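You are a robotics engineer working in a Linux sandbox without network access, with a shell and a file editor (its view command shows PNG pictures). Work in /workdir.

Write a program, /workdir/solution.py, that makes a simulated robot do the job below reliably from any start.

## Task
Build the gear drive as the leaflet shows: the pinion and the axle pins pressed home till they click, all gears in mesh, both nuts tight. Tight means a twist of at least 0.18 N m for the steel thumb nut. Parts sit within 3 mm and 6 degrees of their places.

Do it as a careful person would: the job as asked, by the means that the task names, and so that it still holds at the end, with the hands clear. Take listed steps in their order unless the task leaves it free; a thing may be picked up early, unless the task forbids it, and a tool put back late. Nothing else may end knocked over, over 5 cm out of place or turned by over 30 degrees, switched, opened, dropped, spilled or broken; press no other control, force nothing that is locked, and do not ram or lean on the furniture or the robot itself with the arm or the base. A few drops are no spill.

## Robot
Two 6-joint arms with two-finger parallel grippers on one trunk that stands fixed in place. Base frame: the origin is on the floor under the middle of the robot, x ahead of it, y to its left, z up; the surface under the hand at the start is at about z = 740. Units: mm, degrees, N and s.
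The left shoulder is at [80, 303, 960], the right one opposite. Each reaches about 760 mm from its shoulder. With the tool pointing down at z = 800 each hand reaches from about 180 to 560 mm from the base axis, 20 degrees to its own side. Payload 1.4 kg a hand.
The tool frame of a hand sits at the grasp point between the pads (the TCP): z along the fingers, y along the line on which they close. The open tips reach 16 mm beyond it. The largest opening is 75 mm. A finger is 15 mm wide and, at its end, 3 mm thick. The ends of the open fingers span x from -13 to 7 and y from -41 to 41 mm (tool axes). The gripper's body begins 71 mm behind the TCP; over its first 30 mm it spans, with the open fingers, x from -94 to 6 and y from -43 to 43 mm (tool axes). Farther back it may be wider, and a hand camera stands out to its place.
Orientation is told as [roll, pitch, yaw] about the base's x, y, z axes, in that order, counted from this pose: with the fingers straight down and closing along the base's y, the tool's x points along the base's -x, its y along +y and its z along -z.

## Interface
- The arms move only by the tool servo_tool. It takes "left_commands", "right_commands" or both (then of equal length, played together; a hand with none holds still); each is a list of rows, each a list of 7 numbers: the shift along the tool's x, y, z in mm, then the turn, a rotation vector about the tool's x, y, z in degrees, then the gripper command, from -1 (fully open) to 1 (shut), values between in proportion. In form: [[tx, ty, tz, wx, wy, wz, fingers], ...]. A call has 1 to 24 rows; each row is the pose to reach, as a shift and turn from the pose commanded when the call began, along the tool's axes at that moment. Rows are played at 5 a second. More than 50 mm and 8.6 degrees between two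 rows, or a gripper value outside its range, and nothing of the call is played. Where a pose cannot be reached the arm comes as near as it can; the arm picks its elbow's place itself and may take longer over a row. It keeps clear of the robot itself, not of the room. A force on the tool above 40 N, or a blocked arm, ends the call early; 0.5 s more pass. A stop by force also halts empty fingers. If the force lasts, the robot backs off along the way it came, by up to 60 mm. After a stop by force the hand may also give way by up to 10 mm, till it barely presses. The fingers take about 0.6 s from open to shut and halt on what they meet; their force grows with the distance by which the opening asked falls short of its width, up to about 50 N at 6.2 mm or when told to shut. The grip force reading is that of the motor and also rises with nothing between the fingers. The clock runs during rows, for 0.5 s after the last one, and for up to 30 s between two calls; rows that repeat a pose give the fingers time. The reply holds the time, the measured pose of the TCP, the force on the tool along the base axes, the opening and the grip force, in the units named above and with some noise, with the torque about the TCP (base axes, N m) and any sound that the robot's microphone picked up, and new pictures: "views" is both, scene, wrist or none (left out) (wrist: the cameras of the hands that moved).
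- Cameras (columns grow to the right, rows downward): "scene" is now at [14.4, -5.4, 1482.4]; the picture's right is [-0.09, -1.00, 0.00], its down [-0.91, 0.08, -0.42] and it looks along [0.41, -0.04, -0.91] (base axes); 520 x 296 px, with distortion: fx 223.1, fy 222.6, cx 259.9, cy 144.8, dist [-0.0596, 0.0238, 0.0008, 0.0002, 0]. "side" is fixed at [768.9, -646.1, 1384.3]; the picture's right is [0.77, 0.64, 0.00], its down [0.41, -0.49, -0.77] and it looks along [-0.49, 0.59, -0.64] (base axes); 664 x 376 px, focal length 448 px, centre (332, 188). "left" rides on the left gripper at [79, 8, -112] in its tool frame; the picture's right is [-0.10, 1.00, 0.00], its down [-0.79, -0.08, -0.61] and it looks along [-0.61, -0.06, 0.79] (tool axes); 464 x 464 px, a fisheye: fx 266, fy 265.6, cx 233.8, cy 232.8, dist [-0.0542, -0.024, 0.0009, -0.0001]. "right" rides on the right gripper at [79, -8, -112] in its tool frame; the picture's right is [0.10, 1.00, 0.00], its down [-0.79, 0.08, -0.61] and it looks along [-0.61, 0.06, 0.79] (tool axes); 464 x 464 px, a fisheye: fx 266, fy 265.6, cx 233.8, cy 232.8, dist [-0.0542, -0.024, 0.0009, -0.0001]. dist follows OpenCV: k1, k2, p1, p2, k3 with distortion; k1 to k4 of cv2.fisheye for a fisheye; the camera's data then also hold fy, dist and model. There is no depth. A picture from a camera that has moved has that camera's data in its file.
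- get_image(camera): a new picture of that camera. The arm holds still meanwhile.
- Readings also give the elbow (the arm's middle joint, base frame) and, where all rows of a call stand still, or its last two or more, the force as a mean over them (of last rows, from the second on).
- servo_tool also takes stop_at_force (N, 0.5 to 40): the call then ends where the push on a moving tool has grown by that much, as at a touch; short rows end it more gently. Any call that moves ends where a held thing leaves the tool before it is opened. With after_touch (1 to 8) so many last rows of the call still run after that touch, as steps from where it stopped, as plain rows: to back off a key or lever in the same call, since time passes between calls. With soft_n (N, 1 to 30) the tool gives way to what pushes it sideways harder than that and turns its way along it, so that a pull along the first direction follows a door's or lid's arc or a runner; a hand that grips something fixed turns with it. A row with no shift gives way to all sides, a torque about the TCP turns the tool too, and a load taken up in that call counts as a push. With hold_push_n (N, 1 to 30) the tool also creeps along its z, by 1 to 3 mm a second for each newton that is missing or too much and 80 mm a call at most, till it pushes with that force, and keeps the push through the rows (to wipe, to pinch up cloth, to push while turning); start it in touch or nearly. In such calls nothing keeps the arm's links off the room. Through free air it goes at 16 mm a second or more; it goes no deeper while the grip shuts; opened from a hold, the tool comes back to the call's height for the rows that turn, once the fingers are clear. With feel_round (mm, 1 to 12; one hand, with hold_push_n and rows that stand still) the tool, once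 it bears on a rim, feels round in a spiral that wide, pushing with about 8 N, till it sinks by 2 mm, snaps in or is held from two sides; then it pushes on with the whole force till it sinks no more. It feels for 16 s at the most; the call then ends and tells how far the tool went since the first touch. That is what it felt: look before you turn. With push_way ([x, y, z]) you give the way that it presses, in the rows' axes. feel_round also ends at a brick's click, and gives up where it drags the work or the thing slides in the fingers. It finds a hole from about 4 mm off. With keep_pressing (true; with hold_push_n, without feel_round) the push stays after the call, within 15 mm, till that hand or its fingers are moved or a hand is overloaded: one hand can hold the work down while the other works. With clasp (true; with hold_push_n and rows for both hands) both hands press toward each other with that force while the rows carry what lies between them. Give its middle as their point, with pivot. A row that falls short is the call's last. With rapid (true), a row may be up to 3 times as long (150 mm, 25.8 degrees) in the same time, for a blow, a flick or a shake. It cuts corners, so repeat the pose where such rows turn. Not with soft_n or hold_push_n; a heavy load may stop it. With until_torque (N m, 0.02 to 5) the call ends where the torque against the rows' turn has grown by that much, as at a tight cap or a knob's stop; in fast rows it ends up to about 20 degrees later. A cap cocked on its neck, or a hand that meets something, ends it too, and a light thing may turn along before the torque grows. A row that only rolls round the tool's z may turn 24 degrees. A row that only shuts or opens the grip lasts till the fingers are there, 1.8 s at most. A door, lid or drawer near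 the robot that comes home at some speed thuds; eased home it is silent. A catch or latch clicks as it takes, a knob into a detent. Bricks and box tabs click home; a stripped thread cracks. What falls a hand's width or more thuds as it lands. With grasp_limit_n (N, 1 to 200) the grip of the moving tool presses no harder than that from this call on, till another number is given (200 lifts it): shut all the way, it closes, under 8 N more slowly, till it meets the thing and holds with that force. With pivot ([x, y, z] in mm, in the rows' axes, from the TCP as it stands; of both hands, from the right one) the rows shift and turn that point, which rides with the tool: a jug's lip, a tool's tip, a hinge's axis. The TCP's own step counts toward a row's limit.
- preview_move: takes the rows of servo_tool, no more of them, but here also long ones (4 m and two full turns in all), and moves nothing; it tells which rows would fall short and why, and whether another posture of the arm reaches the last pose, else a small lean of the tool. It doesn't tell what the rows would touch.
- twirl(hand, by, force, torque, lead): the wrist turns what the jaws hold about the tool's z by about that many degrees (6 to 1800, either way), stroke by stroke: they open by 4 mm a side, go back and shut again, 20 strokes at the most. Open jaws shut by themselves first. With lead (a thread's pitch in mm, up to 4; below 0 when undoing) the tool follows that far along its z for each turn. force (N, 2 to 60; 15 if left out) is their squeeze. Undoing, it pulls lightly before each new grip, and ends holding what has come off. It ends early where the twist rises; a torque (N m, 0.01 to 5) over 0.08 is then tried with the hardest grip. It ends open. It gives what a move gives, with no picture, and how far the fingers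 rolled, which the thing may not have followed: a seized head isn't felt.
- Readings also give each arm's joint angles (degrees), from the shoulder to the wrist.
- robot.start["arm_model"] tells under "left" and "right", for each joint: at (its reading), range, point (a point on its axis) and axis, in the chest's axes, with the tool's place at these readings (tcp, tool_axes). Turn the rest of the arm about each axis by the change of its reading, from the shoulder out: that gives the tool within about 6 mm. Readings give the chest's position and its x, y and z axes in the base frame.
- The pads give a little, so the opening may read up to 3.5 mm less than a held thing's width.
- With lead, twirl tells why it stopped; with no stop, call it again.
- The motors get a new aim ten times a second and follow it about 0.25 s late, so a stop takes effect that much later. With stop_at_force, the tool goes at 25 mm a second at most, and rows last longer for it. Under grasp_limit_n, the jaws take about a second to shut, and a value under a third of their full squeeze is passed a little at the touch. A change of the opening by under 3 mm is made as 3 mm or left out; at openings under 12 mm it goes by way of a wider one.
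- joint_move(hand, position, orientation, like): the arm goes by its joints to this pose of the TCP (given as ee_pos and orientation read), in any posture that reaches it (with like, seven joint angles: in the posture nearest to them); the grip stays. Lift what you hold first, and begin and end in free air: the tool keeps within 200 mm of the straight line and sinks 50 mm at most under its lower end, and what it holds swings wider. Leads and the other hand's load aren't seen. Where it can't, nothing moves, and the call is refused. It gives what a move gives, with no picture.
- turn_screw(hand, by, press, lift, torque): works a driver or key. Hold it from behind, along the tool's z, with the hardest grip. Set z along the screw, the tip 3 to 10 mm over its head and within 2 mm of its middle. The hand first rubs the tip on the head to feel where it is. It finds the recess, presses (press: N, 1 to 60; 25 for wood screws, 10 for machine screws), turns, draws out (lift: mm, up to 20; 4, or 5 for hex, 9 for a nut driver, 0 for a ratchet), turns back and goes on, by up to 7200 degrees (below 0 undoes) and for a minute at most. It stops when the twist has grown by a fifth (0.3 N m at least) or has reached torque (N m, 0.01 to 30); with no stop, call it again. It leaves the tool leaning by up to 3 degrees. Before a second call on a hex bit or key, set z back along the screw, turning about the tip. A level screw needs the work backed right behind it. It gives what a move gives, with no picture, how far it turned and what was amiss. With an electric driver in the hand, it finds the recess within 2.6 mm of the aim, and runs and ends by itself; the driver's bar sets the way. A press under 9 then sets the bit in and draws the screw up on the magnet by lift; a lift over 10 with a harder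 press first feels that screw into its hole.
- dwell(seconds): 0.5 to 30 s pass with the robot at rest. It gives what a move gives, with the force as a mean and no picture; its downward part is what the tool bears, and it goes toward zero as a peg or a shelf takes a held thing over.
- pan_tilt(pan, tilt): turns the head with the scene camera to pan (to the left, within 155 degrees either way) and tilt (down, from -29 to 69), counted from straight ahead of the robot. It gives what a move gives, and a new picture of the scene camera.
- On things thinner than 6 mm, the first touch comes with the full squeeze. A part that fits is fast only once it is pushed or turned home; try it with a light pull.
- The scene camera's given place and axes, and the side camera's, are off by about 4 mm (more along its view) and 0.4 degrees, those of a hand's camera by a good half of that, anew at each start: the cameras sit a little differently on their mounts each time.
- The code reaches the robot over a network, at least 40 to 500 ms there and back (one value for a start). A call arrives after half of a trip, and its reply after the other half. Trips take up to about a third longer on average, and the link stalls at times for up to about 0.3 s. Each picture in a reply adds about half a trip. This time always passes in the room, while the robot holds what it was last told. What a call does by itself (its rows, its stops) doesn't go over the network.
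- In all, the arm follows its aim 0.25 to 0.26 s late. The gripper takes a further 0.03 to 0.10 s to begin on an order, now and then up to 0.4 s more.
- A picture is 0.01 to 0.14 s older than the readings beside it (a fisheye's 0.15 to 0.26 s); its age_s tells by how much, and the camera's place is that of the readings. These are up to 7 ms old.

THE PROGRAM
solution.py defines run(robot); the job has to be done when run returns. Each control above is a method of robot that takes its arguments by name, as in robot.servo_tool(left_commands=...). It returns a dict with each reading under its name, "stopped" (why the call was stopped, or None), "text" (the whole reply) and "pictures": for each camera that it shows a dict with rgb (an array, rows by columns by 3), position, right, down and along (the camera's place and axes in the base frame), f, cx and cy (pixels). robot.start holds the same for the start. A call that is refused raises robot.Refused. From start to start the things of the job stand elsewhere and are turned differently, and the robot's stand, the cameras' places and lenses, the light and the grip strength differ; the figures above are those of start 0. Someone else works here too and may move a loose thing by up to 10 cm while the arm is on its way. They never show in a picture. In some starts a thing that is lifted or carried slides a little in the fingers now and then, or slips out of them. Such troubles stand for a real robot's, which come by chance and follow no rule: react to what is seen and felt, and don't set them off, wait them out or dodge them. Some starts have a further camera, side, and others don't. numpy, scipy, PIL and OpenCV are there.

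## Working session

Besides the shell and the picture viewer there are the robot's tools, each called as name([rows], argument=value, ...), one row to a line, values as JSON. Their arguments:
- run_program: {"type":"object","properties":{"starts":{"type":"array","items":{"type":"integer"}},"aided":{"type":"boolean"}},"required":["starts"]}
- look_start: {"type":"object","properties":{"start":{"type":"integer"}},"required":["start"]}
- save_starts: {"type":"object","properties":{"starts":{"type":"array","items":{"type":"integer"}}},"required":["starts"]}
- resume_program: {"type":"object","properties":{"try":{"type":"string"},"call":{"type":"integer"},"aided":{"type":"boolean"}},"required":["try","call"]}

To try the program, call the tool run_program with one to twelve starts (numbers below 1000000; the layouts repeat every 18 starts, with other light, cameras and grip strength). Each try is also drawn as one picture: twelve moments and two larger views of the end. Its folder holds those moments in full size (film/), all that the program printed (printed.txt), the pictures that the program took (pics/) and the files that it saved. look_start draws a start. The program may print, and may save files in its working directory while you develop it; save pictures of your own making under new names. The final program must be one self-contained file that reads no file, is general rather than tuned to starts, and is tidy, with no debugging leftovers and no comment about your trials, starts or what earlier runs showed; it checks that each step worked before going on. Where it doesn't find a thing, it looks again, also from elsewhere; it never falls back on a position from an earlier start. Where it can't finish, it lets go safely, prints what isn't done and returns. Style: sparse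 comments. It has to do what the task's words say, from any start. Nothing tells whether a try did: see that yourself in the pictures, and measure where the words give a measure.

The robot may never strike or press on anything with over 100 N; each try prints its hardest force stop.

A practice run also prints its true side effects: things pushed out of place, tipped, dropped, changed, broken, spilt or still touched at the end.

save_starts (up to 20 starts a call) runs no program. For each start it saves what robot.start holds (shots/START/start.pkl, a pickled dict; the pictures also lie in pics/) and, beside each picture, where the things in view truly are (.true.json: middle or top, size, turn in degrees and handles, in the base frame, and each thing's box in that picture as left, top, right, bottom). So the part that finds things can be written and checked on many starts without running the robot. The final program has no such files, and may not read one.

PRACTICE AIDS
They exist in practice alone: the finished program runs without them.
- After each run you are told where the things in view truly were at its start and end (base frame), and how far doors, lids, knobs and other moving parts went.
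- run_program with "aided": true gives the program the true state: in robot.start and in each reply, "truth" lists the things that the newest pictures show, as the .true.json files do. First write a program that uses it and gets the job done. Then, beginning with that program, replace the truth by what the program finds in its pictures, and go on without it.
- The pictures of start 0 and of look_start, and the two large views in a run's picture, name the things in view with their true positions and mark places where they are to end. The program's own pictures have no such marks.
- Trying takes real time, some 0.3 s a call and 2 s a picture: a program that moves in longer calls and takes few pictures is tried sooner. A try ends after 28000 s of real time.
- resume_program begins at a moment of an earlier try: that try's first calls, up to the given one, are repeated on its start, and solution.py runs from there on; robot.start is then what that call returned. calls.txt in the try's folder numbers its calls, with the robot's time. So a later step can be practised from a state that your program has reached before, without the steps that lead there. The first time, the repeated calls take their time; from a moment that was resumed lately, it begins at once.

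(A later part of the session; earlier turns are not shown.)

```bash
cd /workdir; cat src/d_*.py; cat dev/y13.py dev/y14.py dev/lib.py
```

```text
# ---------------------------------------------------------------- the things

DECK = 11.6
SOCKET_TOP = 25.5
SOCKETS = (-0.28, -36.88, -73.48)
RING = 50.25
RING_TOP = 19.7
SHAFT = -14.0
STUDS = (-114.05, 114.25)
STUD_TOP = 93.6
THREAD_TOP = 85.0
THREAD_PITCH = 1.25
MAT = grid(np.arange(-400, 401, 20), np.arange(-180, 191, 20), [0])
MAT = MAT[(abs(MAT[:, 0]) > 150) | (abs(MAT[:, 1]) > 65)]
TABLE = outline(np.array([(-1, -1), (1, -1), (1, 1), (-1, 1), (-1, -1)]) * (480, 231), 0, gap=10)[:, :3]

# Log of red and of blue over green, less that of the mat.
TINTS = {LIGHT: (-0.125, 0.17), GREY: (-0.125, 0.17), DARK: (-0.11, 0.15, -0.4), RED: (0.42, 0.12),
         YELLOW: (0, -0.5), ORANGE: (0.32, -0.36), BLUE: (-0.31, 0.39), WOOD: (0.11, -0.17)}


@dataclass
class Grip:
    """Where a part is held: the fingertips stay above floor and first open by spare beyond its width.

    The pads' middle lies along the part's x axis by ahead, and past the part, as the camera looks, by beyond.
    """
    width: float
    floor: float
    spare: float = 10
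    yaws: tuple = tuple(range(0, 360, 15))
    cost: float = 0
    ahead: float = 0
    beyond: float = 0

    def hand(self, yaw, tilt):
        angle = np.radians(tilt)
        height = self.floor + 7 * (abs(np.cos(angle)) + abs(np.sin(angle)))
        middle = np.multiply.outer(height, UP) + (self.ahead, 0, 0) + self.beyond * radial(yaw)
        return hand_pose(middle, yaw, tilt) @ frame(-PAD)


@dataclass
class Pinch(Grip):
    """A hold on a part that lies anyhow, with the pads' middle at this place of the part's frame."""
    middle: np.ndarray = None

    def hand(self, yaw, tilt):
        return hand_pose(self.middle, yaw, tilt) @ frame((self.beyond, 0, 0) - PAD)


class Shape:
    """What all things have: rest is the height at which they wait, feet the points that meet their mates.

    certain is the share of its edges that a thing shows only if it stands upright. With the hand tilted by more
    than steepest, it is not seen well enough for its mate. It has slid in the fingers if it is rated better elsewhere
    by the factor convincing; there it is looked for at these tips.
    """
    keyed, teeth, rest, certain, steepest, convincing, tips = False, 0, 0, 0.66, 90, 1.3, (0,)
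    feet = [(0, 0, 0)]

    def rating(self, view, found):
        """How much speaks for the height of a part in the fingers: upright edges do not count."""
        return found.support @ (1 - abs(found.edges[:, 5]))

    @property
    def slender(self):
        return self.height > 50

    @property
    def set_tilts(self):
        """The hand's tilts at which it can stand the thing on the mat."""
        return (-54, 58) if self.slender else (-34, 49)

    @property
    def colours(self):
        return [GREY if self.step == DARK else self.step]


class Plate(Shape):
    name = 'base plate'
    cylinders = ([(x, 0, 8.8, DECK, SOCKET_TOP) for x in SOCKETS] + [(x, 0, 4, DECK, STUD_TOP) for x in STUDS])
    fittings = ([(RING + x, y, 3, DECK, RING_TOP) for x, y, _ in 28 * radial(np.arange(52, 309, 12))]
                + [(x, y, 8, 0, DECK) for x in range(-78, 79, 12) for y in (-51, 51)]
                + [(x, y, 9, 0, DECK) for x in (-139, 139) for y in range(-24, 25, 12)])

    def edges(self, eye, coarse):
        rows = [arc((114.3, -28, DECK), 4.6, RED)]
        for s in (-1, 1):
            rows += [line((-118, 44.87 * s, DECK), (118, 44.87 * s, DECK), (0, s, 0), PALE, 3),
                     line((130 * s, -33, DECK), (130 * s, 33, DECK), (s, 0, 0), PALE, 3)]
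        for k, corner in enumerate([(118, 33), (-118, 33), (-118, -33), (118, -33)]):
            rows.append(arc((*corner, DECK), 12, PALE, 90 * k, 90 * k + 90, 2.5))
        rims = [arc((x, 0, SOCKET_TOP - 0.1), 8.8, GREY, gap=1.5) for x in SOCKETS]
        rims += [arc((RING, 0, RING_TOP), radius, GREY, 52, 308, 2) for radius in (30.73, 25.3)]
        rims[-1][:, 6:9] *= -1
        rims = np.vstack(rims)
        if coarse:
            rows.append(rims[~facing(rims, eye)])
        else:
            rows += [top_rim(rims, eye)] + [arc((x, 0, SOCKET_TOP - 0.1), 4.25, DARK, gap=1.5) for x in SOCKETS]
        edges = np.vstack(rows)
        return edges[~blocked(edges[:, :3], eye, self.cylinders)]


class Round(Shape):
    """A part that stands on its axis, as levels of (radius, foot, top, teeth).

    Its badge is a ring (inner radius, outer radius, heights) that shows its colour from above.
    """
    turns = np.arange(-90, 90, 0.5)

    def __init__(self, name, step, bore, levels, badge, *grips):
        self.name, self.step, self.bore, self.levels, self.badge = name, step, bore, levels, badge
        self.grips = [*grips, *(replace(grip, beyond=3.5, cost=grip.cost + 20) for grip in grips)]
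        self.height = levels[-1][2]
        self.flip = frame(self.height * UP, (0, 180, 0))
        self.teeth = levels[0][3]
        self.cylinders = [(0, 0, radius, foot, top) for radius, foot, top, _ in levels]
        self.solid = [(0, 0, radius - 3.7 * (teeth > 0), foot, top) for radius, foot, top, teeth in levels]

    def edges(self, eye, coarse):
        rows, crease = [], ANY if norm(eye) < 180 and self is not PINION else LIGHT
        for radius, foot, top, teeth in self.levels:
            if teeth == 10 and (coarse or norm(eye) > 220 if foot else coarse and norm(eye) < 180):
                continue
            if teeth and not coarse:
                rows.append(cog(teeth, radius, foot, top, eye, LIGHT if foot else self.step))
            else:
                rows.append(drum((0, 0), radius - 1.8 * (teeth > 0), foot, top, eye, self.step, crease))
        if self.bore:
            rows.append(arc((0, 0, self.height), self.bore, DARK, gap=0.8))
        edges = np.vstack(rows)
        edges = edges[~blocked(edges[:, :3], eye, self.solid)]
        if self is SLEEVE and not coarse:
            edges[(edges[:, 2] == self.height) & (edges[:, 5] == 0), 9:] = ANY
        before_itself = blocked(edges[:, :3], 2 * edges[:, :3] - eye, self.solid)
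        edges[before_itself & (edges[:, 9:] == self.step).all(1), 9:] = ANY
        return edges[edges[:, 9:].any(1)] if coarse else edges

    def marks(self):
        """Points that tell its turn, each with the colour by which it stands out."""
        rows = [np.zeros((0, 6))]
        for radius, foot, top, teeth in self.levels:
            for k in range(2 * teeth):
                colour = LIGHT if foot else np.add(LIGHT, self.step) / 2
                sign = (-1) ** (k + (teeth > 10))
                rows.append(np.r_[(radius - 1.6) * radial(k * 180 / teeth) + top * UP, sign * np.array(colour)])
        return np.vstack(rows)


class Nut(Round):
    """Its wall mirrors the room, so only its top shows."""
    certain = 0.8

    def edges(self, eye, coarse):
        return np.vstack([arc((0, 0, self.height), self.levels[-1][0], GREY if coarse else ANY),
                          arc((0, 0, self.height), self.bore, ANY, gap=0.8)])

    def upturned_edges(self, eye, coarse):
        (hub, _, waist, _), (radius, _, top, _) = self.levels
        rows = [arc((0, 0, top - waist), radius, GREY if coarse else ANY), arc((0, 0, top), self.bore, ANY, gap=0.8)]
        edges = np.vstack(rows if coarse else rows + [arc((0, 0, top), hub, ANY, gap=0.8)])
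        return edges[~blocked(edges[:, :3], eye, [(0, 0, hub, top - waist, top)])]


class Pin(Round):
    """A polished pin with a chamfered top and a dark foot, with or without the wooden holder in which it stands."""
    convincing, tips = 3, range(-21, 22, 3)

    def top_shows(self, view, pose):
        """How much the place of its top looks like an even, colourless disc."""
        def shades(points):
            logs = np.log((sample(view.rgb, view.pixels(moved(pose, points))) + 8) / (MAT_COLOUR + 8))
            return np.c_[logs[:, 1], 3 * (logs[:, ::2] - logs[:, 1:2])]

        way = unit(inverse(pose)[:3, 3] * (1, 1, 0))
        row = np.outer(np.linspace(-1.6, 1.6, 5), np.cross(UP, way)) + self.height * UP
        disc = shades(np.vstack([row - 0.9 * way, row, row + 0.9 * way]))
        mean = disc.mean(0)
        near, far = (np.median(norm(shades(row + step) - mean)) for step in (4 * way - 2 * UP, 1.2 * UP - 4 * way))
        greyness = np.clip(mean[1:] @ TINTS[GREY] / (3 * norm(TINTS[GREY]) ** 2), 0.05, 0.8)
        return max(np.sqrt(near * far) - norm(disc - mean).mean(), 0) * greyness

    def rating(self, view, found):
        """Both ends must show."""
        top = max(self.top_shows(view, found.pose @ frame(rise * UP)) for rise in (-1.5, -0.7, 0, 0.7))
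        return (top + 0.15) * (found.support @ np.where((found.edges[:, 9:] == LIGHT).all(1), 1, 0.15) + 2)

    def edges(self, eye, coarse):
        radius, foot, top, _ = self.levels[-1]
        rows = [arc((0, 0, top), 2.85, GREY if coarse else ANY, gap=0.5)]
        if foot:
            holder = drum((0, 0), self.levels[0][0], 0, foot, eye, WOOD)
            rows += [holder[facing(holder, eye) <= (holder[:, 2] == foot)], arc((0, 0, foot), 4.3, -np.array(WOOD))]
        elif not coarse:
            shoulder = arc((0, 0, 13.9), radius, LIGHT, gap=0.6)
            rows += [flanks((0, 0), radius, 14, top - 2, eye, ANY)[::2],
                     shoulder[shoulder[:, :2] @ unit(eye[:2]) > 1.8]]
        edges = np.vstack(rows)
        return edges[(edges[:, 2] == top) | ~blocked(edges[:, :3], eye, self.solid)]


class Motor(Shape):
    """Its x axis points to the terminal block."""
    name, step, keyed, height, badge = 'motor', RED, True, 36, (19, 25, 20.3)
    turns, colours = np.arange(0, 360, 3), [RED, LIGHT]
    grips = [Grip(67.2, 4, 7.8, (0, 180)), Grip(5.7, 25, cost=60, ahead=SHAFT)]
    cylinders = [(0, 0, 24.5, 0, 20.3), (SHAFT, 0, 2.85, 20, 36), (0, 27.5, 6, 19.6, 20.5), (0, -27.5, 6, 19.6, 20.5)]
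    cylinders += [(x, y, radius, 4, top) for x, radius, top in ((26, 7, 19.8), (34, 6.5, 19.2), (43, 4.5, 13))
                  for y in (-6, 6)]

    def edges(self, eye, coarse):
        rim = drum((0, 0), 24.57, 3, 20.3, eye, RED)
        side = abs(np.degrees(np.arctan2(rim[:, 1], rim[:, 0])))
        rows = [rim[(side > 36) & (abs(side - 90) > 22) & (rim[:, 2] > 3)], arc((0, 0, 20.7), 19.57, -np.array(RED)),
                line((40, -11.9, 19.26), (40, 11.9, 19.26), (1, 0, 0), LIGHT, 1.2)]
        for s in (-1, 1):
            rows += [line((24, 13.52 * s, 19.9), (30, 13.52 * s, 19.9), (0, s, 0), LIGHT, 1.2),
                     line((31, 11.9 * s, 19.26), (40, 11.9 * s, 19.26), (0, s, 0), LIGHT, 1.2),
                     outline(s * np.array([(8, 24), (4.3, 33.6), (-4.3, 33.6), (-8, 24)]), 20.6, ANY, 1.5)]
        if not coarse:
            rows += [arc((SHAFT, 0, 36), 2.85, LIGHT), arc((SHAFT, 0, 22.4), 5.27, TEAL)]
        edges = np.vstack(rows)
        return edges[~blocked(edges[:, :3], eye, self.cylinders[:2])]

    def marks(self):
        block = [(x, y, 19.5, *np.add(LIGHT, GREY)) for x in (28, 33, 38) for y in (-8, 0, 8)]
        return np.array(block + [(SHAFT + x, y, 22.4, *TEAL) for x, y, _ in 4 * radial(np.arange(0, 360, 45))])


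class Bar(Shape):
    """Its x axis points to the red dot."""
    name, step, keyed, height = 'bridge bar', GREY, True, 6
    turns = np.array([0, 180])
    feet = [(x, 0, 0) for x in STUDS]
    cylinders = [(x, 0, 11.3, 0, 6) for x in np.linspace(-117, 117, 24)]

    def __init__(self, rest):
        self.rest, self.grips = rest, [Grip(22.4, max(-8, 2.2 - rest), 12, (0, 180))]

    def edges(self, eye, coarse):
        corners = [(128.3, -11.25), (128.3, 11.25), (-128.3, 11.25), (-128.3, -11.25), (128.3, -11.25)]
        rows = [outline(corners, 6, GREY if coarse else ANY, 2.5), arc((92.2, 0, 6), 4.7, RED)]
        return np.vstack(rows + [arc((x, 0, 6), 4.27, ANY) for x in STUDS + SOCKETS])

    def marks(self):
        return np.array([(92.2 + x, y, 6, *RED) for x, y, _ in 2.5 * radial(np.arange(0, 360, 45))])


class Rests(Shape):
    """The two blocks on which the bar waits, in the bar's frame."""
    name, height = 'rests', 0
    cylinders = [(x, y, 5.5, -12.2, 0) for x in (-70, 70) for y in range(-16, 17, 8)]


MOTOR = Motor()
BAR, LYING_BAR = Bar(12.2), Bar(0)
RESTS = Rests()
PINION = Round('pinion', LIGHT, 0, [(11.5, 0, 10.8, 10), (6.9, 10.8, 19, 0)], (0, 9, 14), Grip(13.8, 11.8, 7))
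PINION.steepest = 16
PIN = Pin('axle pin', GREY, 0, [(4, 0, 69, 0)], (0, 3, 69), Grip(8, 46))
STOOD_PIN = Pin('axle pin', WOOD, 0, [(11.17, 0, 13, 0), (4, 13, 69, 0)], (5, 11, 13), Grip(8, 46))
HOLDER = Round('pin holder', WOOD, 4.3, [(11.17, 0, 13, 0)], (5, 11, 13))
SPACERS = [Round(f'{colour} spacer', step, 4.27, [(6.95, 0, height, 0)], (0, 7, height - 3),
                 Grip(13.9, max(2.4, height - 18)), Grip(13.9, height - 7, 7, cost=15))
           for colour, step, height in (('yellow', YELLOW, 12), ('orange', ORANGE, 20), ('blue', BLUE, 28))]
GEARS = [Round(f'{colour} gear', step, 4, [(27.4, 0, 5.8, 26), (11.2, 5.8, 15, 10), (6.9, 15, height, 0)],
               (8, 26, 6), Grip(13.8, floor, 7))
         for colour, step, height, floor in (('yellow', YELLOW, 32, 17.5), ('orange', ORANGE, 24, 15.8))]
GEARS.append(Round('blue gear', BLUE, 3.95, [(27.25, 0, 6, 26), (15.72, 15.3, 16, 0)], (8, 26, 6), Grip(31.4, 7.2)))
SLEEVE = Round('sleeve', DARK, 4.55, [(7.7, 0, 59, 0)], (0, 7.7, 3, 30, 57), Grip(15.4, 35), Grip(15.4, 14, cost=15))
NUT = Nut('thumb nut', GREY, 4.1, [(8, 0, 4.6, 0), (13.66, 4.6, 11.5, 0)], (5, 13.5, 12), Grip(27, 3))
STAND = Round('wooden ring', WOOD, 0, [(17, 0, 13, 0)], (9, 15, 10))
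PARTS = [MOTOR, BAR, *GEARS, *SPACERS, NUT, PINION, STOOD_PIN, SLEEVE, PIN, LYING_BAR]
KIT = {shape.name: 1 for shape in PARTS} | {NUT.name: 2, PIN.name: 3, SLEEVE.name: 2}
exec(open('/workdir/dev/y4.py').read().split("if __name__")[0])
trace=print
b,at,L=replay('045_start122/',3)
print([(t.shape.name,t.fixed,t.lost) for t in b.things])
mounts={a.side:a.mount for a in b.arms}; corr={'left':np.eye(4),'right':np.eye(4)}
P=pics('044_start122',495,512); V=[]
for n,side,pic in P:
    v,f,c=locate(b,pic,plate_of(122),corr[side],75,mounts[side]); print(n,side,round(f.share,2),f.hits.sum())
    if f.share>.6 and f.hits.sum()>80: corr[side]=c; V.append((n,v))
near=[v for n,v in V if n>=503]
known=[t for t in [b.plate]+b.things if not t.lost and t.shape is not PIN]
solids=[(t.pose,t.shape.cylinders) for t in known]+[(np.eye(4),Plate.fittings)]
cl=[evidence(v,PIN,solids) for v in near]
s,pose=fit_blob(PIN,near,cl,np.array([13,1,16.])); print(s,pose[:3,3],pose[:3,2],moved(pose,34.5*UP),upturned_pin(near,pose),[ (t.shape.name,t.gap(moved(pose,34.5*UP)).round(1)) for t in known if t.gap(moved(pose,34.5*UP))<10])
pickle.dump(pose,open('/tmp/stray.pkl','wb'))
ims=[]
for v,(pro,con) in zip(near,cl):
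    px=v.pixels(moved(inverse(v.pose)@pose,surface(PIN.cylinders))); c=px.mean(0)
    ims+=[overlay(v.rgb,[(px,(0,0,255))],box=(*c,70)),overlay(np.dstack([con,pro,0*pro])*255,[],box=(*c,70))]
tile(ims,4)
t=Thing(PIN,pose,astray=True); b.things.append(t); g=b.plan_rescue(t); print(g.cost,g.yaw,g.tilt,g.grip)
exec(open('/workdir/dev/lib.py').read())
trace=print
b,at,L=replay('045_start120/',0)
for call in (73,96,115):
    d=[d for d in L['views'] if d['call']>=call-2 and d['held']][0]
    arm=at(d['call']); p=d['held'][0][0]; arm.held=Held(MOTOR,MOTOR.grips[1],p,p); b.things=[t for t in b.things if t.shape is not MOTOR]
    t0=time.time(); ch=b.free_poses(arm,next(b.stances(arm)),np.array([RING,-60,0])); print(call,arm.side,len(ch),time.time()-t0)
    t0=time.time(); print([(round(c),p[:2,3].round().astype(int).tolist(),round(heading(p)),round(min(b.plan(Thing(MOTOR,p),MOTOR_SEAT).cost,999))) for c,p in ch[:30]],time.time()-t0)
import glob,pickle,time,json,sys
for f in sorted(glob.glob('/workdir/src/[a-z]_*.py')): exec(compile(open(f).read(),f,'exec'))
np.set_printoptions(suppress=True,precision=2,linewidth=170)
def tile(ims,cols,out='/workdir/v/a.png'):
    h=max(i.shape[0] for i in ims); w=max(i.shape[1] for i in ims)
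    ims=[np.pad(i,((0,h-i.shape[0]),(0,w-i.shape[1]),(0,0))) for i in ims]
    while len(ims)%cols: ims.append(np.zeros_like(ims[0]))
    cv2.imwrite(out,np.vstack([np.hstack(ims[i:i+cols]) for i in range(0,len(ims),cols)]))
def overlay(rgb,sets,size=310,text='',box=None,flip=True,gamma=.8):
    """sets: list of (pixels, bgr)"""
    if box is None:
        P=np.vstack([p for p,c in sets]); lo,hi=P.min(0),P.max(0); c=(lo+hi)/2; h=max((hi-lo).max()/2+10,22)
    else: c,h=np.array(box[:2],float),box[2]
    k=size/(2*h)*(-1 if flip else 1); A=np.array([[k,0,size/2-k*c[0]],[0,k,size/2-k*c[1]]])
    im=cv2.warpAffine((255*(np.clip(rgb,0,255)/255.)**gamma).astype(np.uint8)[:,:,::-1].copy(),A,(size,size),flags=cv2.INTER_CUBIC)
    for p,col in sets:
        for u,v in p*k+A[:,2]:
            if abs(u)<3000 and abs(v)<3000: cv2.circle(im,(int(round(u*8)),int(round(v*8))),6,col,-1,cv2.LINE_AA,3)
    cv2.putText(im,text,(3,14),0,.45,(255,255,0),1,cv2.LINE_AA); return im
def truth(s):
    T={}
    for f in glob.glob(f'/workdir/shots/{s%18}/pics/*.true.json'):
        for t in json.load(open(f))['things']: T[(t['name'],tuple(t['centre']))]=t
    return list(T.values())
def plate_of(s):
    b=[t for t in truth(s) if 'bar' in t['name']][0]['centre']; return frame((b[0]+120,b[1],749),(0,0,-90))
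def load(run):
    f=glob.glob(f"/workdir/runs/{run.rstrip(chr(47))}{(chr(42),str())[run[-1]==chr(47)]}/log.pkl")[0]; L=pickle.load(open(f,'rb'))
    if L['views'] and L['views'][0]['pic']['rgb'] is None:
        M=np.memmap(f.replace('log.pkl','views.bin'),np.uint8,'r').reshape(-1,464,464,3)
        for d,m in zip(L['views'],M): d['pic']['rgb']=m
    return L
def mkview(d):
    v=View(d['pic']); v.rgb=v.rgb*d['gain'].astype(np.float32); v.pose=d['pose']; v.mount=d['mount']; v.opening=d['opening']; v.held=d['held']; return v
def chain_of(L,side):
    c=Chain.__new__(Chain); c.__dict__.update(L['arms'][side]); return c
RUNS=[('011',15),('009_start1',1),('010_start0',0),('010_start8',8),('010_start13',13),('010_start16',16)]
def plot(sets,title='',size=(260,260),line=False):
    """sets: (x,y,bgr)"""
    im=np.full((size[1],size[0],3),255,np.uint8); X=np.concatenate([s[0] for s in sets]); Y=np.concatenate([s[1] for s in sets]); lo=np.array([X.min(),Y.min()]); hi=np.array([X.max(),Y.max()])+1e-6
    for x,y,c in sets:
        P=((np.c_[x,y]-lo)/(hi-lo)*(size[0]-50,40-size[1])+(42,size[1]-20)).astype(np.int32)
        for p in P: cv2.circle(im,tuple(p.tolist()),2,c,-1,cv2.LINE_AA)
        if line: cv2.polylines(im,[P],False,c,1,cv2.LINE_AA)
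    for t,p in((title,(60,12)),(f'{hi[1]:.2f}',(0,22)),(f'{(hi[1]+lo[1])/2:.2f}',(0,size[1]//2)),(f'{lo[1]:.2f}',(0,size[1]-20)),(f'{lo[0]:.2f}',(35,size[1]-4)),(f'{hi[0]:.2f}',(size[0]-42,size[1]-4))): cv2.putText(im,t,p,0,.4,(0,0,0),1,cv2.LINE_AA)
    return cv2.rectangle(im,(0,0),(size[0]-1,size[1]-1),(150,150,150))
COL=[(0,0,220),(0,150,0),(220,0,0),(0,160,220),(160,0,160),(160,160,0),(0,0,0),(120,120,120)]
NAMES={'motor':'red gear motor','pinion':'white pinion','sleeve':'black sleeve','thumb nut':'steel thumb nut'}
def true_poses(s,shape):
    P=inverse(plate_of(s)); out=[]
    for t in truth(s):
        if t['name']==NAMES.get(shape.name,shape.name):
            c=moved(P,t['centre']); p=frame((c[0],c[1],BAR.rest*(shape is BAR)),(0,0,t['yaw']+90)); out.append(p@frame((-11.5,0,0)) if shape is MOTOR else p)
    return out
def old(d): v=mkview(d); v.pose=frame((0,0,1.6))@v.pose; return v
def bench():
    b=Bench.__new__(Bench); b.plate=Thing(Plate(),np.eye(4),True); b.things=[]; b.wanted=dict(KIT); b.random=np.random.default_rng(0); return b
def replay(run,k):
    """a Builder with the state before step k, and a function that sets its arms to a call"""
    D=pickle.load(open(f'/workdir/runs/{run}state{k}.pkl','rb')); L=load(run); s=int(run.split('start')[1][:-1])
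    st=pickle.load(open(f'/workdir/shots/{s%18}/start.pkl','rb')); b=Builder(type('R',(),dict(start=st))); S=PARTS+[HOLDER,STAND,RESTS]
    b.things=[Thing(S[n],*r) for n,*r in D['things']]; b.wanted=D['wanted']; b.driver=Thing(None,D['driver'])
    for a,d in zip(b.arms,D['arms']): a.chain.__dict__.update(d.pop('chain')); a.__dict__.update(d)
    def at(c):
        n,name,kw,r=L['calls'][c-1]; a=b.arms[0 if 'left_commands' in kw or kw.get('hand')=='left' else 1]; a.take(r); return a
    return b,at,L
```

```bash
cd /workdir; cat src/f_*.py src/e_*.py; cat dev/wrap.py dev/x6.py dev/x16.py
```

```text
# ---------------------------------------------------------------- moving an arm

RUN_UP = np.array([0.7, 1.0, 1.0, 1.3, 1.3, 1.3])
STIFFNESS = np.radians([80, 80, 80, 15, 10, 10])
FRICTION_PER_LOAD = np.array([0, 0.1, 0, 0, 0, 0])
WIND_UP = np.array([0.09, 0.06, 0.02, 0.10, 0.16, 0.17])


class Arm:
    """Moves a hand by its joints, allowing for their friction."""

    def __init__(self, robot, side):
        self.robot, self.side = robot, side
        self.chain = Chain(robot.start['arm_model'][side], np.array(robot.start['chest position']))
        self.heard = ''
        self.take(robot.start)
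        self.grip = -1.0
        self.lags = np.array([[-0.55, -0.55, -0.55, -0.7, -0.85, -0.7], [0.55, 0.4, 0.5, 0.9, 0.85, 0.7]])
        self.mount = inverse(self.chain.read(self.joints)) @ View(robot.start['pictures'][side]).pose
        self.mount_cov = np.diag([2, 2, 2.5, 0.2, 0.2, 0.2]) ** 2
        self.held = None
        self.mishaps = []

    @property
    def pose(self):
        return self.chain.pose(self.joints)

    def take(self, reply, aim=None):
        """Reads a reply. The links trail the motors by a part of what the motors trail their aim."""
        def value(name):
            return np.array(reply[f'{self.side}_{name}'], float)

        turn = Rotation.from_euler('xyz', value('orientation'), degrees=True).as_rotvec(degrees=True)
        reading = frame(value('ee_pos'), turn) @ FINGERS_DOWN
        self.motors = self.chain.solve(reading, value('joint angles')[self.chain.turning], true=False)[0]
        self.aim = self.motors if aim is None else np.array(aim, float)
        self.joints = self.motors - WIND_UP * (self.aim - self.motors)
        self.joints[0] -= 0.14 * np.tanh((self.aim - self.motors)[0] / 0.2)
        self.opening = float(value('opening'))
        force = value('mean force' if f'{self.side}_mean force' in reply else 'ft_force')
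        self.force = self.chain.stand[:3, :3] @ force
        self.torque = self.chain.stand[:3, :3] @ value('torque')
        self.reply = reply
        self.heard += str(reply.get('heard', ''))

    def jump(self, joints):
        """A move by the joints, after which the commanded pose is known again."""
        pose = self.chain.read(joints)
        like = np.zeros(7)
        like[self.chain.turning] = joints
        angles = Rotation.from_matrix((pose @ FINGERS_DOWN)[:3, :3]).as_euler('xyz', degrees=True)
        with suppress(self.robot.Refused):
            self.take(self.robot.joint_move(hand=self.side, position=pose[:3, 3].tolist(),
                                            orientation=angles.tolist(), like=like.tolist()), joints)

    def play(self, commands, opening=None, hold=2, **options):
        """Commands these joints, a row each; long steps are divided."""
        if opening is not None:
            self.grip = float(np.clip(1 - opening / 37.5, -1, 1))
        low, high = self.chain.limits.T
        path = [self.aim]
        for goal in np.clip(np.reshape(commands, (-1, 6)), low + 0.5, high - 0.5):
            poses = self.chain.read(np.linspace(path[-1], goal, 9))
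            steps = 8 * untwist(inverse(poses[:-1]) @ poses[1:])
            count = int(np.r_[norm(steps[:, :3]) / 42, norm(steps[:, 3:]) / 7.5, abs(goal - path[-1]) / 9].max()) + 1
            path += list(np.linspace(path[-1], goal, count + 1)[1:])
        path = path[1:] + [path[-1]] * hold
        end = self.chain.pose(path[-1])
        for part in np.array_split(path, -(-len(path) // 24)):
            rows = untwist(inverse(self.chain.read(self.aim)) @ self.chain.read(part))
            commands = {f'{self.side}_commands': np.c_[rows, np.full(len(rows), self.grip)].tolist()}
            try:
                self.take(self.robot.servo_tool(**commands, **options), part[-1])
            except self.robot.Refused as refusal:
                raise Trouble(f'a move of the {self.side} arm was refused: {refusal}') from refusal
            remarks = [key for key in self.reply if 'out of reach' in key]
            if self.reply['stopped'] or remarks:
                why = self.reply['stopped'] or remarks[0]
                self.mishaps.append(end)
                self.take(self.reply)
                self.jump(self.motors)
                raise Trouble(f'the {self.side} arm was stopped: {why}')

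    def lag(self, joints, ways):
        """How far the aims must lead the joints to keep them moving these ways."""
        return (np.where(ways > 0, self.lags[1], self.lags[0])
                + ways * FRICTION_PER_LOAD * abs(self.chain.loads(joints)))

    def follow(self, path, learn=False, **options):
        """Leads each joint along the path by its lag; a joint that is to rest is led by less."""
        path = np.reshape(path, (-1, 6))
        steps = np.diff(np.vstack([self.joints, path]), axis=0)
        idle = abs(path - self.joints).max(0) < 0.2
        ways, commands = np.where(self.aim > self.joints, 1, -1), []
        for joints, step in zip(path, steps):
            ways = np.where(idle | (abs(step) < 0.01), ways, np.sign(step))
            lag = self.lag(joints, ways)
            commands.append(np.where(idle, self.joints + 0.55 * lag, joints + lag))
        self.play(commands, **options)
        if learn:
            for i in np.flatnonzero(~idle):
                self.lags[int(ways[i] > 0), i] += 0.5 * np.clip(path[-1, i] - self.joints[i], -0.5, 0.5)

    def rest(self, **options):
        self.follow([self.joints], **options)

    def straight(self, goal, pace):
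        """Joints along a straight line to a pose, slower toward its end."""
        start = self.pose
        shift = goal[:3, 3] - start[:3, 3]
        turn = untwist(goal @ inverse(start))[3:]
        length = max(norm(shift), 4 * norm(turn), 1)
        left = [0.0]
        while left[-1] < length:
            left.append(left[-1] + min(pace, 1.2 + 0.3 * left[-1]))
        shares = 1 - np.array(left[-2::-1]) / left[-1]
        poses = frame(turn=np.outer(shares, turn)) @ start
        poses[:, :3, 3] = start[:3, 3] + np.outer(shares, shift)
        path, solved = self.chain.solve(poses, self.joints)
        if not solved.all():
            raise Trouble(f'the {self.side} arm cannot follow a straight line there')
        return path

    def glide(self, goal, pace=8, **options):
        self.follow(self.straight(goal, pace), **options)

    def sinking(self, joints):
        """How the joints turn while the hand sinks by a millimetre."""
        return np.linalg.solve(self.chain.jacobian(joints), [0, 0, -1, 0, 0, 0])

    def run_up(self, joints):
        """A short, slow path to these joints that loads them the way a descent will."""
        sink = self.sinking(joints)
        ways = np.where(abs(sink) > 0.015, np.sign(sink), np.where(self.aim > self.joints, 1, -1))
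        back = ways * np.maximum(RUN_UP, 8 * abs(sink))
        return joints - np.outer([1, *np.linspace(1, 0, 8)], back)

    def joints_for(self, goal):
        joints, solved = self.chain.solve(goal, self.joints)
        if not solved:
            raise Trouble(f'the {self.side} arm does not reach there')
        return joints

    def miss(self, goal):
        """How far the held part's foot, or else the pads, are from where they should be."""
        points = moved(self.held.pose, self.held.shape.feet) if self.held else [PAD]
        misses = moved(goal, points) - moved(self.pose, points)
        return misses[norm(misses[:, :2]).argmax()]

    def settle(self, goal, tolerance, **options):
        """Runs up to a pose till the hand is within tolerance of it sideways."""
        for attempt in range(4):
            self.follow(self.run_up(self.joints_for(goal)), learn=True, hold=1, **options)
            if norm(self.miss(goal)[:2]) < tolerance * (1 + attempt / 3):
                break

    def press(self, goal, force):
        """Aims each joint beyond the pose by as much as a push straight down takes of it."""
        joints = self.joints_for(goal)
        jacobian = self.chain.jacobian(joints)
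        push = -force * UP
        torques = (push @ np.degrees(jacobian[:3]) + np.cross(goal[:3, :3] @ PAD, push) @ jacobian[3:]) / 1000
        lead = self.lag(joints, np.sign(torques)) * np.minimum(1, abs(torques) / 0.3)
        self.play(np.linspace(self.aim, joints + lead + torques / STIFFNESS * (1 + WIND_UP), 5)[1:], hold=3)

    def misgiving(self, poses):
        """How like each pose is to those in which something has gone wrong."""
        likeness = np.zeros(len(poses))
        for pose in self.mishaps:
            turn = norm(untwist(inverse(pose) @ poses)[:, 3:])
            likeness += np.exp(-(norm(poses[:, :2, 3] - pose[:2, 3]) / 70) ** 2 - (turn / 20) ** 2)
        return likeness

    def view(self):
        """The hand camera's picture. It is older than the readings, so it counts only if the arm was at rest."""
        for _ in range(0 if self.side in self.reply.get('pictures', {}) else 4):
            before = self.pose
            self.play([self.aim], hold=0, views='wrist')
            if norm(untwist(inverse(before) @ self.pose) * (1, 1, 1, 3, 3, 3)) < 1.2:
                break
        view = View(self.reply['pictures'][self.side])
        self.chain.loosen(self.joints)
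        view.pose, view.mount, view.opening = self.pose @ self.mount, self.mount, self.opening
        view.on_robot = inverse(self.chain.base) @ view.pose
        if self.held:
            view.held = [(self.held.pose, self.held.shape.cylinders)]
        view.balance(MAT)
        return view

    def fit_mount(self, view):
        """Finds the camera's place on the hand from the open fingers."""
        view.mount = None
        edges = finger_edges(self.opening)
        starts = np.pad(grid(*3 * [(0, -2, 2)]), ((0, 0), (0, 3))) * np.sqrt(np.diag(self.mount_cov))
        found = max((fit(view, lambda eye, coarse: edges, lambda values: inverse(self.mount @ twist(values)),
                         self.mount_cov, start, reach=8) for start in starts), key=lambda found: found.share)
        if found.share > 0.5:
            self.mount, self.mount_cov = self.mount @ twist(found.values), found.cov
        view.pose, view.mount = self.pose @ self.mount, self.mount
        return found.share > 0.5


# ---------------------------------------------------------------- kinematics

# Spread of what the motors do not know: the plate's pose, each joint's offset and
# its sag under load, the hand's seat, and each joint's play.
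ERRORS = np.array([9, 9, 9, 0.8, 0.8, 1] + [0.8, 0.8, 0.8, 2.5, 2.5, 2.5] + [0.01, 0.05, 0.15, 0.3, 0.3, 0.01]
                  + [1.2, 1.2, 2, 0.3, 0.3, 0.01] + [0.07] * 6)
SAG = slice(12, 18)
PLAY = slice(24, 30)
LINK_WEIGHTS = np.array([0, 12, 9, 4.5, 4, 5]) / 1000


class Chain:
    """The six joints of an arm, and what has been learnt of their errors."""

    def __init__(self, model, chest):
        self.turning = [i for i, (low, high) in enumerate(model['range']) if high > low]
        self.zero, self.limits, points, axes = (np.array(model[key], float)[self.turning]
                                                for key in ('at', 'range', 'point', 'axis'))
        self.points, self.axes = points + chest, unit(axes)
        hand_turn = Rotation.from_matrix(np.array(model['tool_axes']).T).as_rotvec(degrees=True)
        self.hand = frame(np.array(model['tcp']) + chest, hand_turn)
        self.screws = np.zeros((6, 4, 4))
        self.screws[:, :3, :3] = np.cross(self.axes[:, None], np.eye(3)).swapaxes(1, 2)
        self.screws[:, :3, 3] = np.cross(self.points, self.axes)
        self.squares = self.screws @ self.screws
        self.stand = self.base = np.eye(4)
        self.errors = np.zeros(len(ERRORS))
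        self.errors[SAG] = 0, 0.06, 0, 0.5, 0.4, 0
        self.cov = np.diag(ERRORS ** 2)
        self.last_seen = self.zero

    def links(self, joints):
        """The hand's pose as the motors read it, with each joint's point and axis."""
        angles = np.radians(joints - self.zero)[..., None, None]
        poses = np.eye(4) + np.sin(angles) * self.screws + (1 - np.cos(angles)) * self.squares
        for i in range(1, 6):
            poses[..., i, :, :] = poses[..., i - 1, :, :] @ poses[..., i, :, :]
        turns = poses[..., :3, :3]
        return (poses[..., 5, :, :] @ self.hand,
                (turns @ self.points[..., None])[..., 0] + poses[..., :3, 3],
                (turns @ self.axes[..., None])[..., 0])

    def read(self, joints):
        return self.links(joints)[0]

    def loads(self, joints):
        """The torque of the arm's own weight about each joint, in N m."""
        hand, points, axes = self.links(joints)
        middles = (points + np.concatenate([points[..., 1:, :], hand[..., None, :3, 3]], -2)) / 2
        beyond = np.triu(np.ones((6, 6))) * LINK_WEIGHTS
        moments = beyond @ middles - beyond.sum(1)[:, None] * points
        return (np.cross(UP, moments) * axes).sum(-1)

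    def pose(self, joints, errors=None):
        """The hand's true pose over the plate."""
        errors = self.errors if errors is None else errors
        true = joints + errors[..., 6:12] + errors[..., SAG] * self.loads(joints) + errors[..., PLAY]
        return twist(errors[..., :6]) @ self.stand @ self.read(true) @ twist(errors[..., 18:24])

    def jacobian(self, joints, true=True):
        """Shift (mm) and turn (degrees) of the hand for a degree of each joint."""
        hand, points, axes = self.links(joints)
        shifts = np.radians(np.cross(axes, hand[..., None, :3, 3] - points))
        turn = self.stand[:3, :3] if true else np.eye(3)
        return np.concatenate([shifts @ turn.T, axes @ turn.T], -1).swapaxes(-1, -2)

    def solve(self, goal, joints, true=True):
        """Joints that bring the hand to goal, and whether they do."""
        batch, goal = goal.shape[:-2], goal.reshape(-1, 4, 4)
        joints = np.broadcast_to(joints, batch + (6,)).reshape(-1, 6).astype(float)
        weights = np.array([1, 1, 1, 4, 4, 4.0])
        low, high = self.limits.T
        misses, going = np.full(len(goal), np.inf), np.arange(len(goal))
        for turn in range(25):
            if not len(going):
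                break
            pose = self.pose(joints[going]) if true else self.read(joints[going])
            miss = untwist(goal[going] @ inverse(pose))
            miss[:, :3] = goal[going, :3, 3] - pose[:, :3, 3]
            miss *= weights
            gaining = (norm(miss) > 0.02) & ((norm(miss) < 0.9 * misses[going]) | (turn < 5))
            misses[going] = norm(miss)
            going, miss = going[gaining], miss[gaining]
            slopes = self.jacobian(joints[going], true) * weights[:, None]
            across = slopes.swapaxes(-1, -2)
            step = np.linalg.solve(across @ slopes + 0.01 * np.eye(6), across @ miss[..., None])[..., 0]
            step *= np.minimum(1, 20 / (abs(step).max(-1, keepdims=True) + 1e-9))
            joints[going] = np.clip(joints[going] + step, np.maximum(low, [-180, -180, 15, -180, -180, -180]), high)
        return joints.reshape(batch + (6,)), misses.reshape(batch) < 0.2

    def reach(self, goal):
        """Like solve from any posture, and with room left in every joint."""
        local = inverse(self.stand) @ goal
        way = local[..., :2, 3] - self.points[0, :2]
        azimuth = np.degrees(np.arctan2(way[..., 1], way[..., 0]))
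        roll = wrapped(azimuth - hand_yaw(local))
        mirror = self.axes[0, 2]
        seed = np.stack(np.broadcast_arrays(mirror * azimuth, 30, 95, 30, 90, mirror * np.clip(roll, -110, 110)), -1)
        joints, solved = self.solve(goal, seed)
        return joints, solved & self.roomy(joints)

    def roomy(self, joints):
        low, high = self.limits.T
        return ((joints > low + 6) & (joints < high - 6)).all(-1) & (abs(joints[..., 2] - 93) < 60)

    def loosen(self, joints):
        """Forgets the play of the joints that have moved since the last look; the plate may have shifted, too."""
        kept = np.ones(len(ERRORS))
        kept[PLAY] = 0.95 * np.exp(-abs(joints - self.last_seen) / 15)
        self.errors = self.errors * kept
        self.cov = self.cov * np.outer(kept, kept) + np.diag((1 - kept ** 2) * ERRORS ** 2)
        self.cov[[0, 1, 5], [0, 1, 5]] += np.array([0.15, 0.15, 0.04]) ** 2
        self.last_seen = joints

    def doubt(self, joints, mount):
        """How the errors move the camera, and the covariance of its pose."""
        nudges = np.vstack([np.zeros(len(ERRORS)), 1e-3 * np.eye(len(ERRORS))])
        cameras = self.pose(joints, self.errors + nudges) @ mount
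        slopes = untwist(inverse(cameras[0]) @ cameras[1:]).T / 1e-3
        return slopes, slopes @ self.cov @ slopes.T + np.diag([0.1] * 3 + [0.03] * 3) ** 2

    def learn(self, joints, mount, shift, cov):
        """Takes in where a picture shows the camera to be."""
        slopes, before = self.doubt(joints, mount)
        gain = self.cov @ slopes.T @ np.linalg.inv(before)
        self.errors = self.errors + gain @ shift
        self.cov = self.cov - gain @ (before - cov) @ gain.T


# ---- dev wrapper
import pickle, time, traceback
np.set_printoptions(suppress=True, precision=2, linewidth=190)
CALLS, VIEWS, FITS, DROP, DROP_W = [], [], [], [], [0]
import builtins
_log = open('log.txt', 'w')
def note(*a): builtins.print(*a, file=_log, flush=True)
def print(*a): note(*a); builtins.print(*a)
class Spy:
    def __init__(s, robot): s.robot = robot; s.start = robot.start; s.Refused = robot.Refused; s.n = 0; s.t = 0
    def __getattr__(s, name):
        if name.startswith('__') or name == 'robot': raise AttributeError(name)
        def f(**kw):
            key = [k for k in kw if k.endswith('_commands')]
            if DROP and name == 'servo_tool' and len(kw[key[0]]) > 8 and kw[key[0]][0][6] == 1:
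                rows = np.array(kw[key[0]]); k = int(DROP.pop() * len(rows)); rows = rows[:k + 2]; rows[k:, 6] = 0 if DROP_W[0] < 30 else -1
                s.robot.servo_tool(**{key[0]: rows.tolist()}); s.n += 1; CALLS.append(CALLS[-1])
                r = dict(s.robot.servo_tool(**{key[0]: [[0] * 6 + [1]] * 4}), stopped='practice drop')
            else: r = getattr(s.robot, name)(**kw)
            s.n += 1; s.t = r.get('time_s', s.t)
            CALLS.append((s.n, name, kw, {k: v for k, v in r.items() if k not in ('pictures', 'text')}))
            for k, v in r.items():
                if k not in s.start and 'mean force' not in k and 'joints allow' not in k and k != 'truth' and 'stops so far' not in k: note(f'   [{s.n}] {k}: {v}')
            return r
        return f
    def __getstate__(s): return {'n': s.n, 't': s.t}
    def __setstate__(s, d): s.__dict__.update(d)
_view = Arm.view
def view_(arm):
    v = _view(arm); v.n = len(VIEWS)
    VIEWS.append(dict(side=arm.side, joints=arm.joints.copy(), aim=arm.aim.copy(), opening=arm.opening, pic=arm.reply['pictures'][arm.side], prior=v.pose.copy(), view=v, call=arm.robot.n, cov=arm.chain.doubt(arm.joints, arm.mount)[1], truth=arm.reply.get('truth')))
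    if len(VIEWS) > 3: shrink(VIEWS[-4])
    return v
def shrink(d):
    v = d.pop('view', None)
    if v is None: return
    d.update(pose=v.pose, mount=v.mount, held=v.held, gain=v.rgb.mean((0, 1)) / d['pic']['rgb'].mean((0, 1)))
    _bin.write(np.ascontiguousarray(d['pic']['rgb'], np.uint8).tobytes()); _bin.flush(); d['pic'] = dict(d['pic'], rgb=None)
_bin = open('views.bin', 'wb')
Arm.view = view_
_fit = fit
def fit(view, model, place, cov, *a, **kw):
    import sys
    f = _fit(view, model, place, cov, *a, **kw); M = place(f.values); who = sys._getframe(1)
    name = getattr(getattr(who.f_locals.get('thing'), 'shape', None), 'name', '')
    FITS.append(dict(n=getattr(view, 'n', -1), who=who.f_code.co_name, name=name, px=np.float16(view.pixels(moved(M, f.edges[:, :3]))), hits=f.hits, M=M, values=f.values, cov=f.cov, prior=cov))
    note(f'     fit v{FITS[-1]["n"]} {who.f_code.co_name} {name} {f.hits.sum()}/{len(f.hits)} {f.values} sd {np.sqrt(np.diag(f.cov))}')
    return f
def dump(bench=None):
    for d in VIEWS: shrink(d)
    arms = {a.side: dict(a.chain.__dict__, mount=a.mount, lags=a.lags) for a in bench.arms} if bench else None
    pickle.dump(dict(calls=CALLS, views=VIEWS, fits=FITS, arms=arms), open('log.pkl', 'wb'))
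def trace(*a): note('  ', f"[{len(CALLS)}]", *[np.round(x, 2) if isinstance(x, (float, np.floating)) else x for x in a])
def save(b, name='state'):
    pickle.dump(dict(n=b.robot.n, things=[((PARTS + [HOLDER, STAND, RESTS]).index(t.shape), t.pose, t.fixed, t.lost, t.astray) for t in b.things], wanted=b.wanted, driver=getattr(b, 'driver', b.plate).pose,
        arms=[dict(chain=a.chain.__dict__, **{k: getattr(a, k) for k in ('mount', 'mount_cov', 'lags', 'aim', 'grip')}) for a in b.arms]), open(name + '.pkl', 'wb'))
def restore(robot, D):
    S = PARTS + [HOLDER, STAND, RESTS]
    robot.start = dict(robot.start, pictures={s: dict(rgb=np.zeros((4, 4, 3)), f=1, cx=0, cy=0, right=(1, 0, 0), down=(0, 1, 0), along=(0, 0, 1), position=(0, 0, 0)) for s in ('left', 'right')})
    b = Builder(robot)
    b.things = [Thing(S[n], *r) for n, *r in D['things']]; b.wanted = D['wanted']; b.driver = Thing(None, D['driver'])
    for a, d in zip(b.arms, D['arms']):
        a.chain.__dict__.update(d.pop('chain')); a.__dict__.update(d); a.take(robot.start, a.aim)
    return b
def run(robot):
    robot = Spy(robot); b = Builder(robot); name = 'prepare'
    try:
        b.prepare(); note([(t.shape.name, t.pose[:2, 3].round().tolist()) for t in b.things])
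        for k, (name, step) in enumerate(b.steps()):
            note('STEP', name, robot.t, robot.n); save(b, f'state{k}'); step()
        b.recover()
    except Trouble as e: print(name, e); note(traceback.format_exc())
    finally:
        import resource; note('rss', resource.getrusage(resource.RUSAGE_SELF).ru_maxrss // 1024); dump(b)
def run(robot):
    robot = Spy(robot); b = Builder(robot); name = 'prepare'
    try:
        b.prepare(); note([(t.shape.name, t.pose[:2, 3].round().tolist()) for t in b.things])
        x = inverse(b.arms[0].chain.stand)[0, 3]
        last = 99 if x < 415 else 3 if x < 465 else 7
        b.seek0 = b.seek
        def seek(shape):
            if b.lost(shape) and (shape is PIN or shape is SPACERS[2]) and last < 99: raise KeyError('lost')
            return b.seek0(shape)
        b.seek = seek
        for k, (name, step) in enumerate(b.steps()[:last + 1]):
            note('STEP', name, robot.t, robot.n); save(b, f'state{k}'); step()
        b.recover()
    except (Trouble, KeyError) as e: print(name, e); note(traceback.format_exc())
    finally:
        import resource; note('rss', resource.getrusage(resource.RUSAGE_SELF).ru_maxrss // 1024); dump(b)
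```

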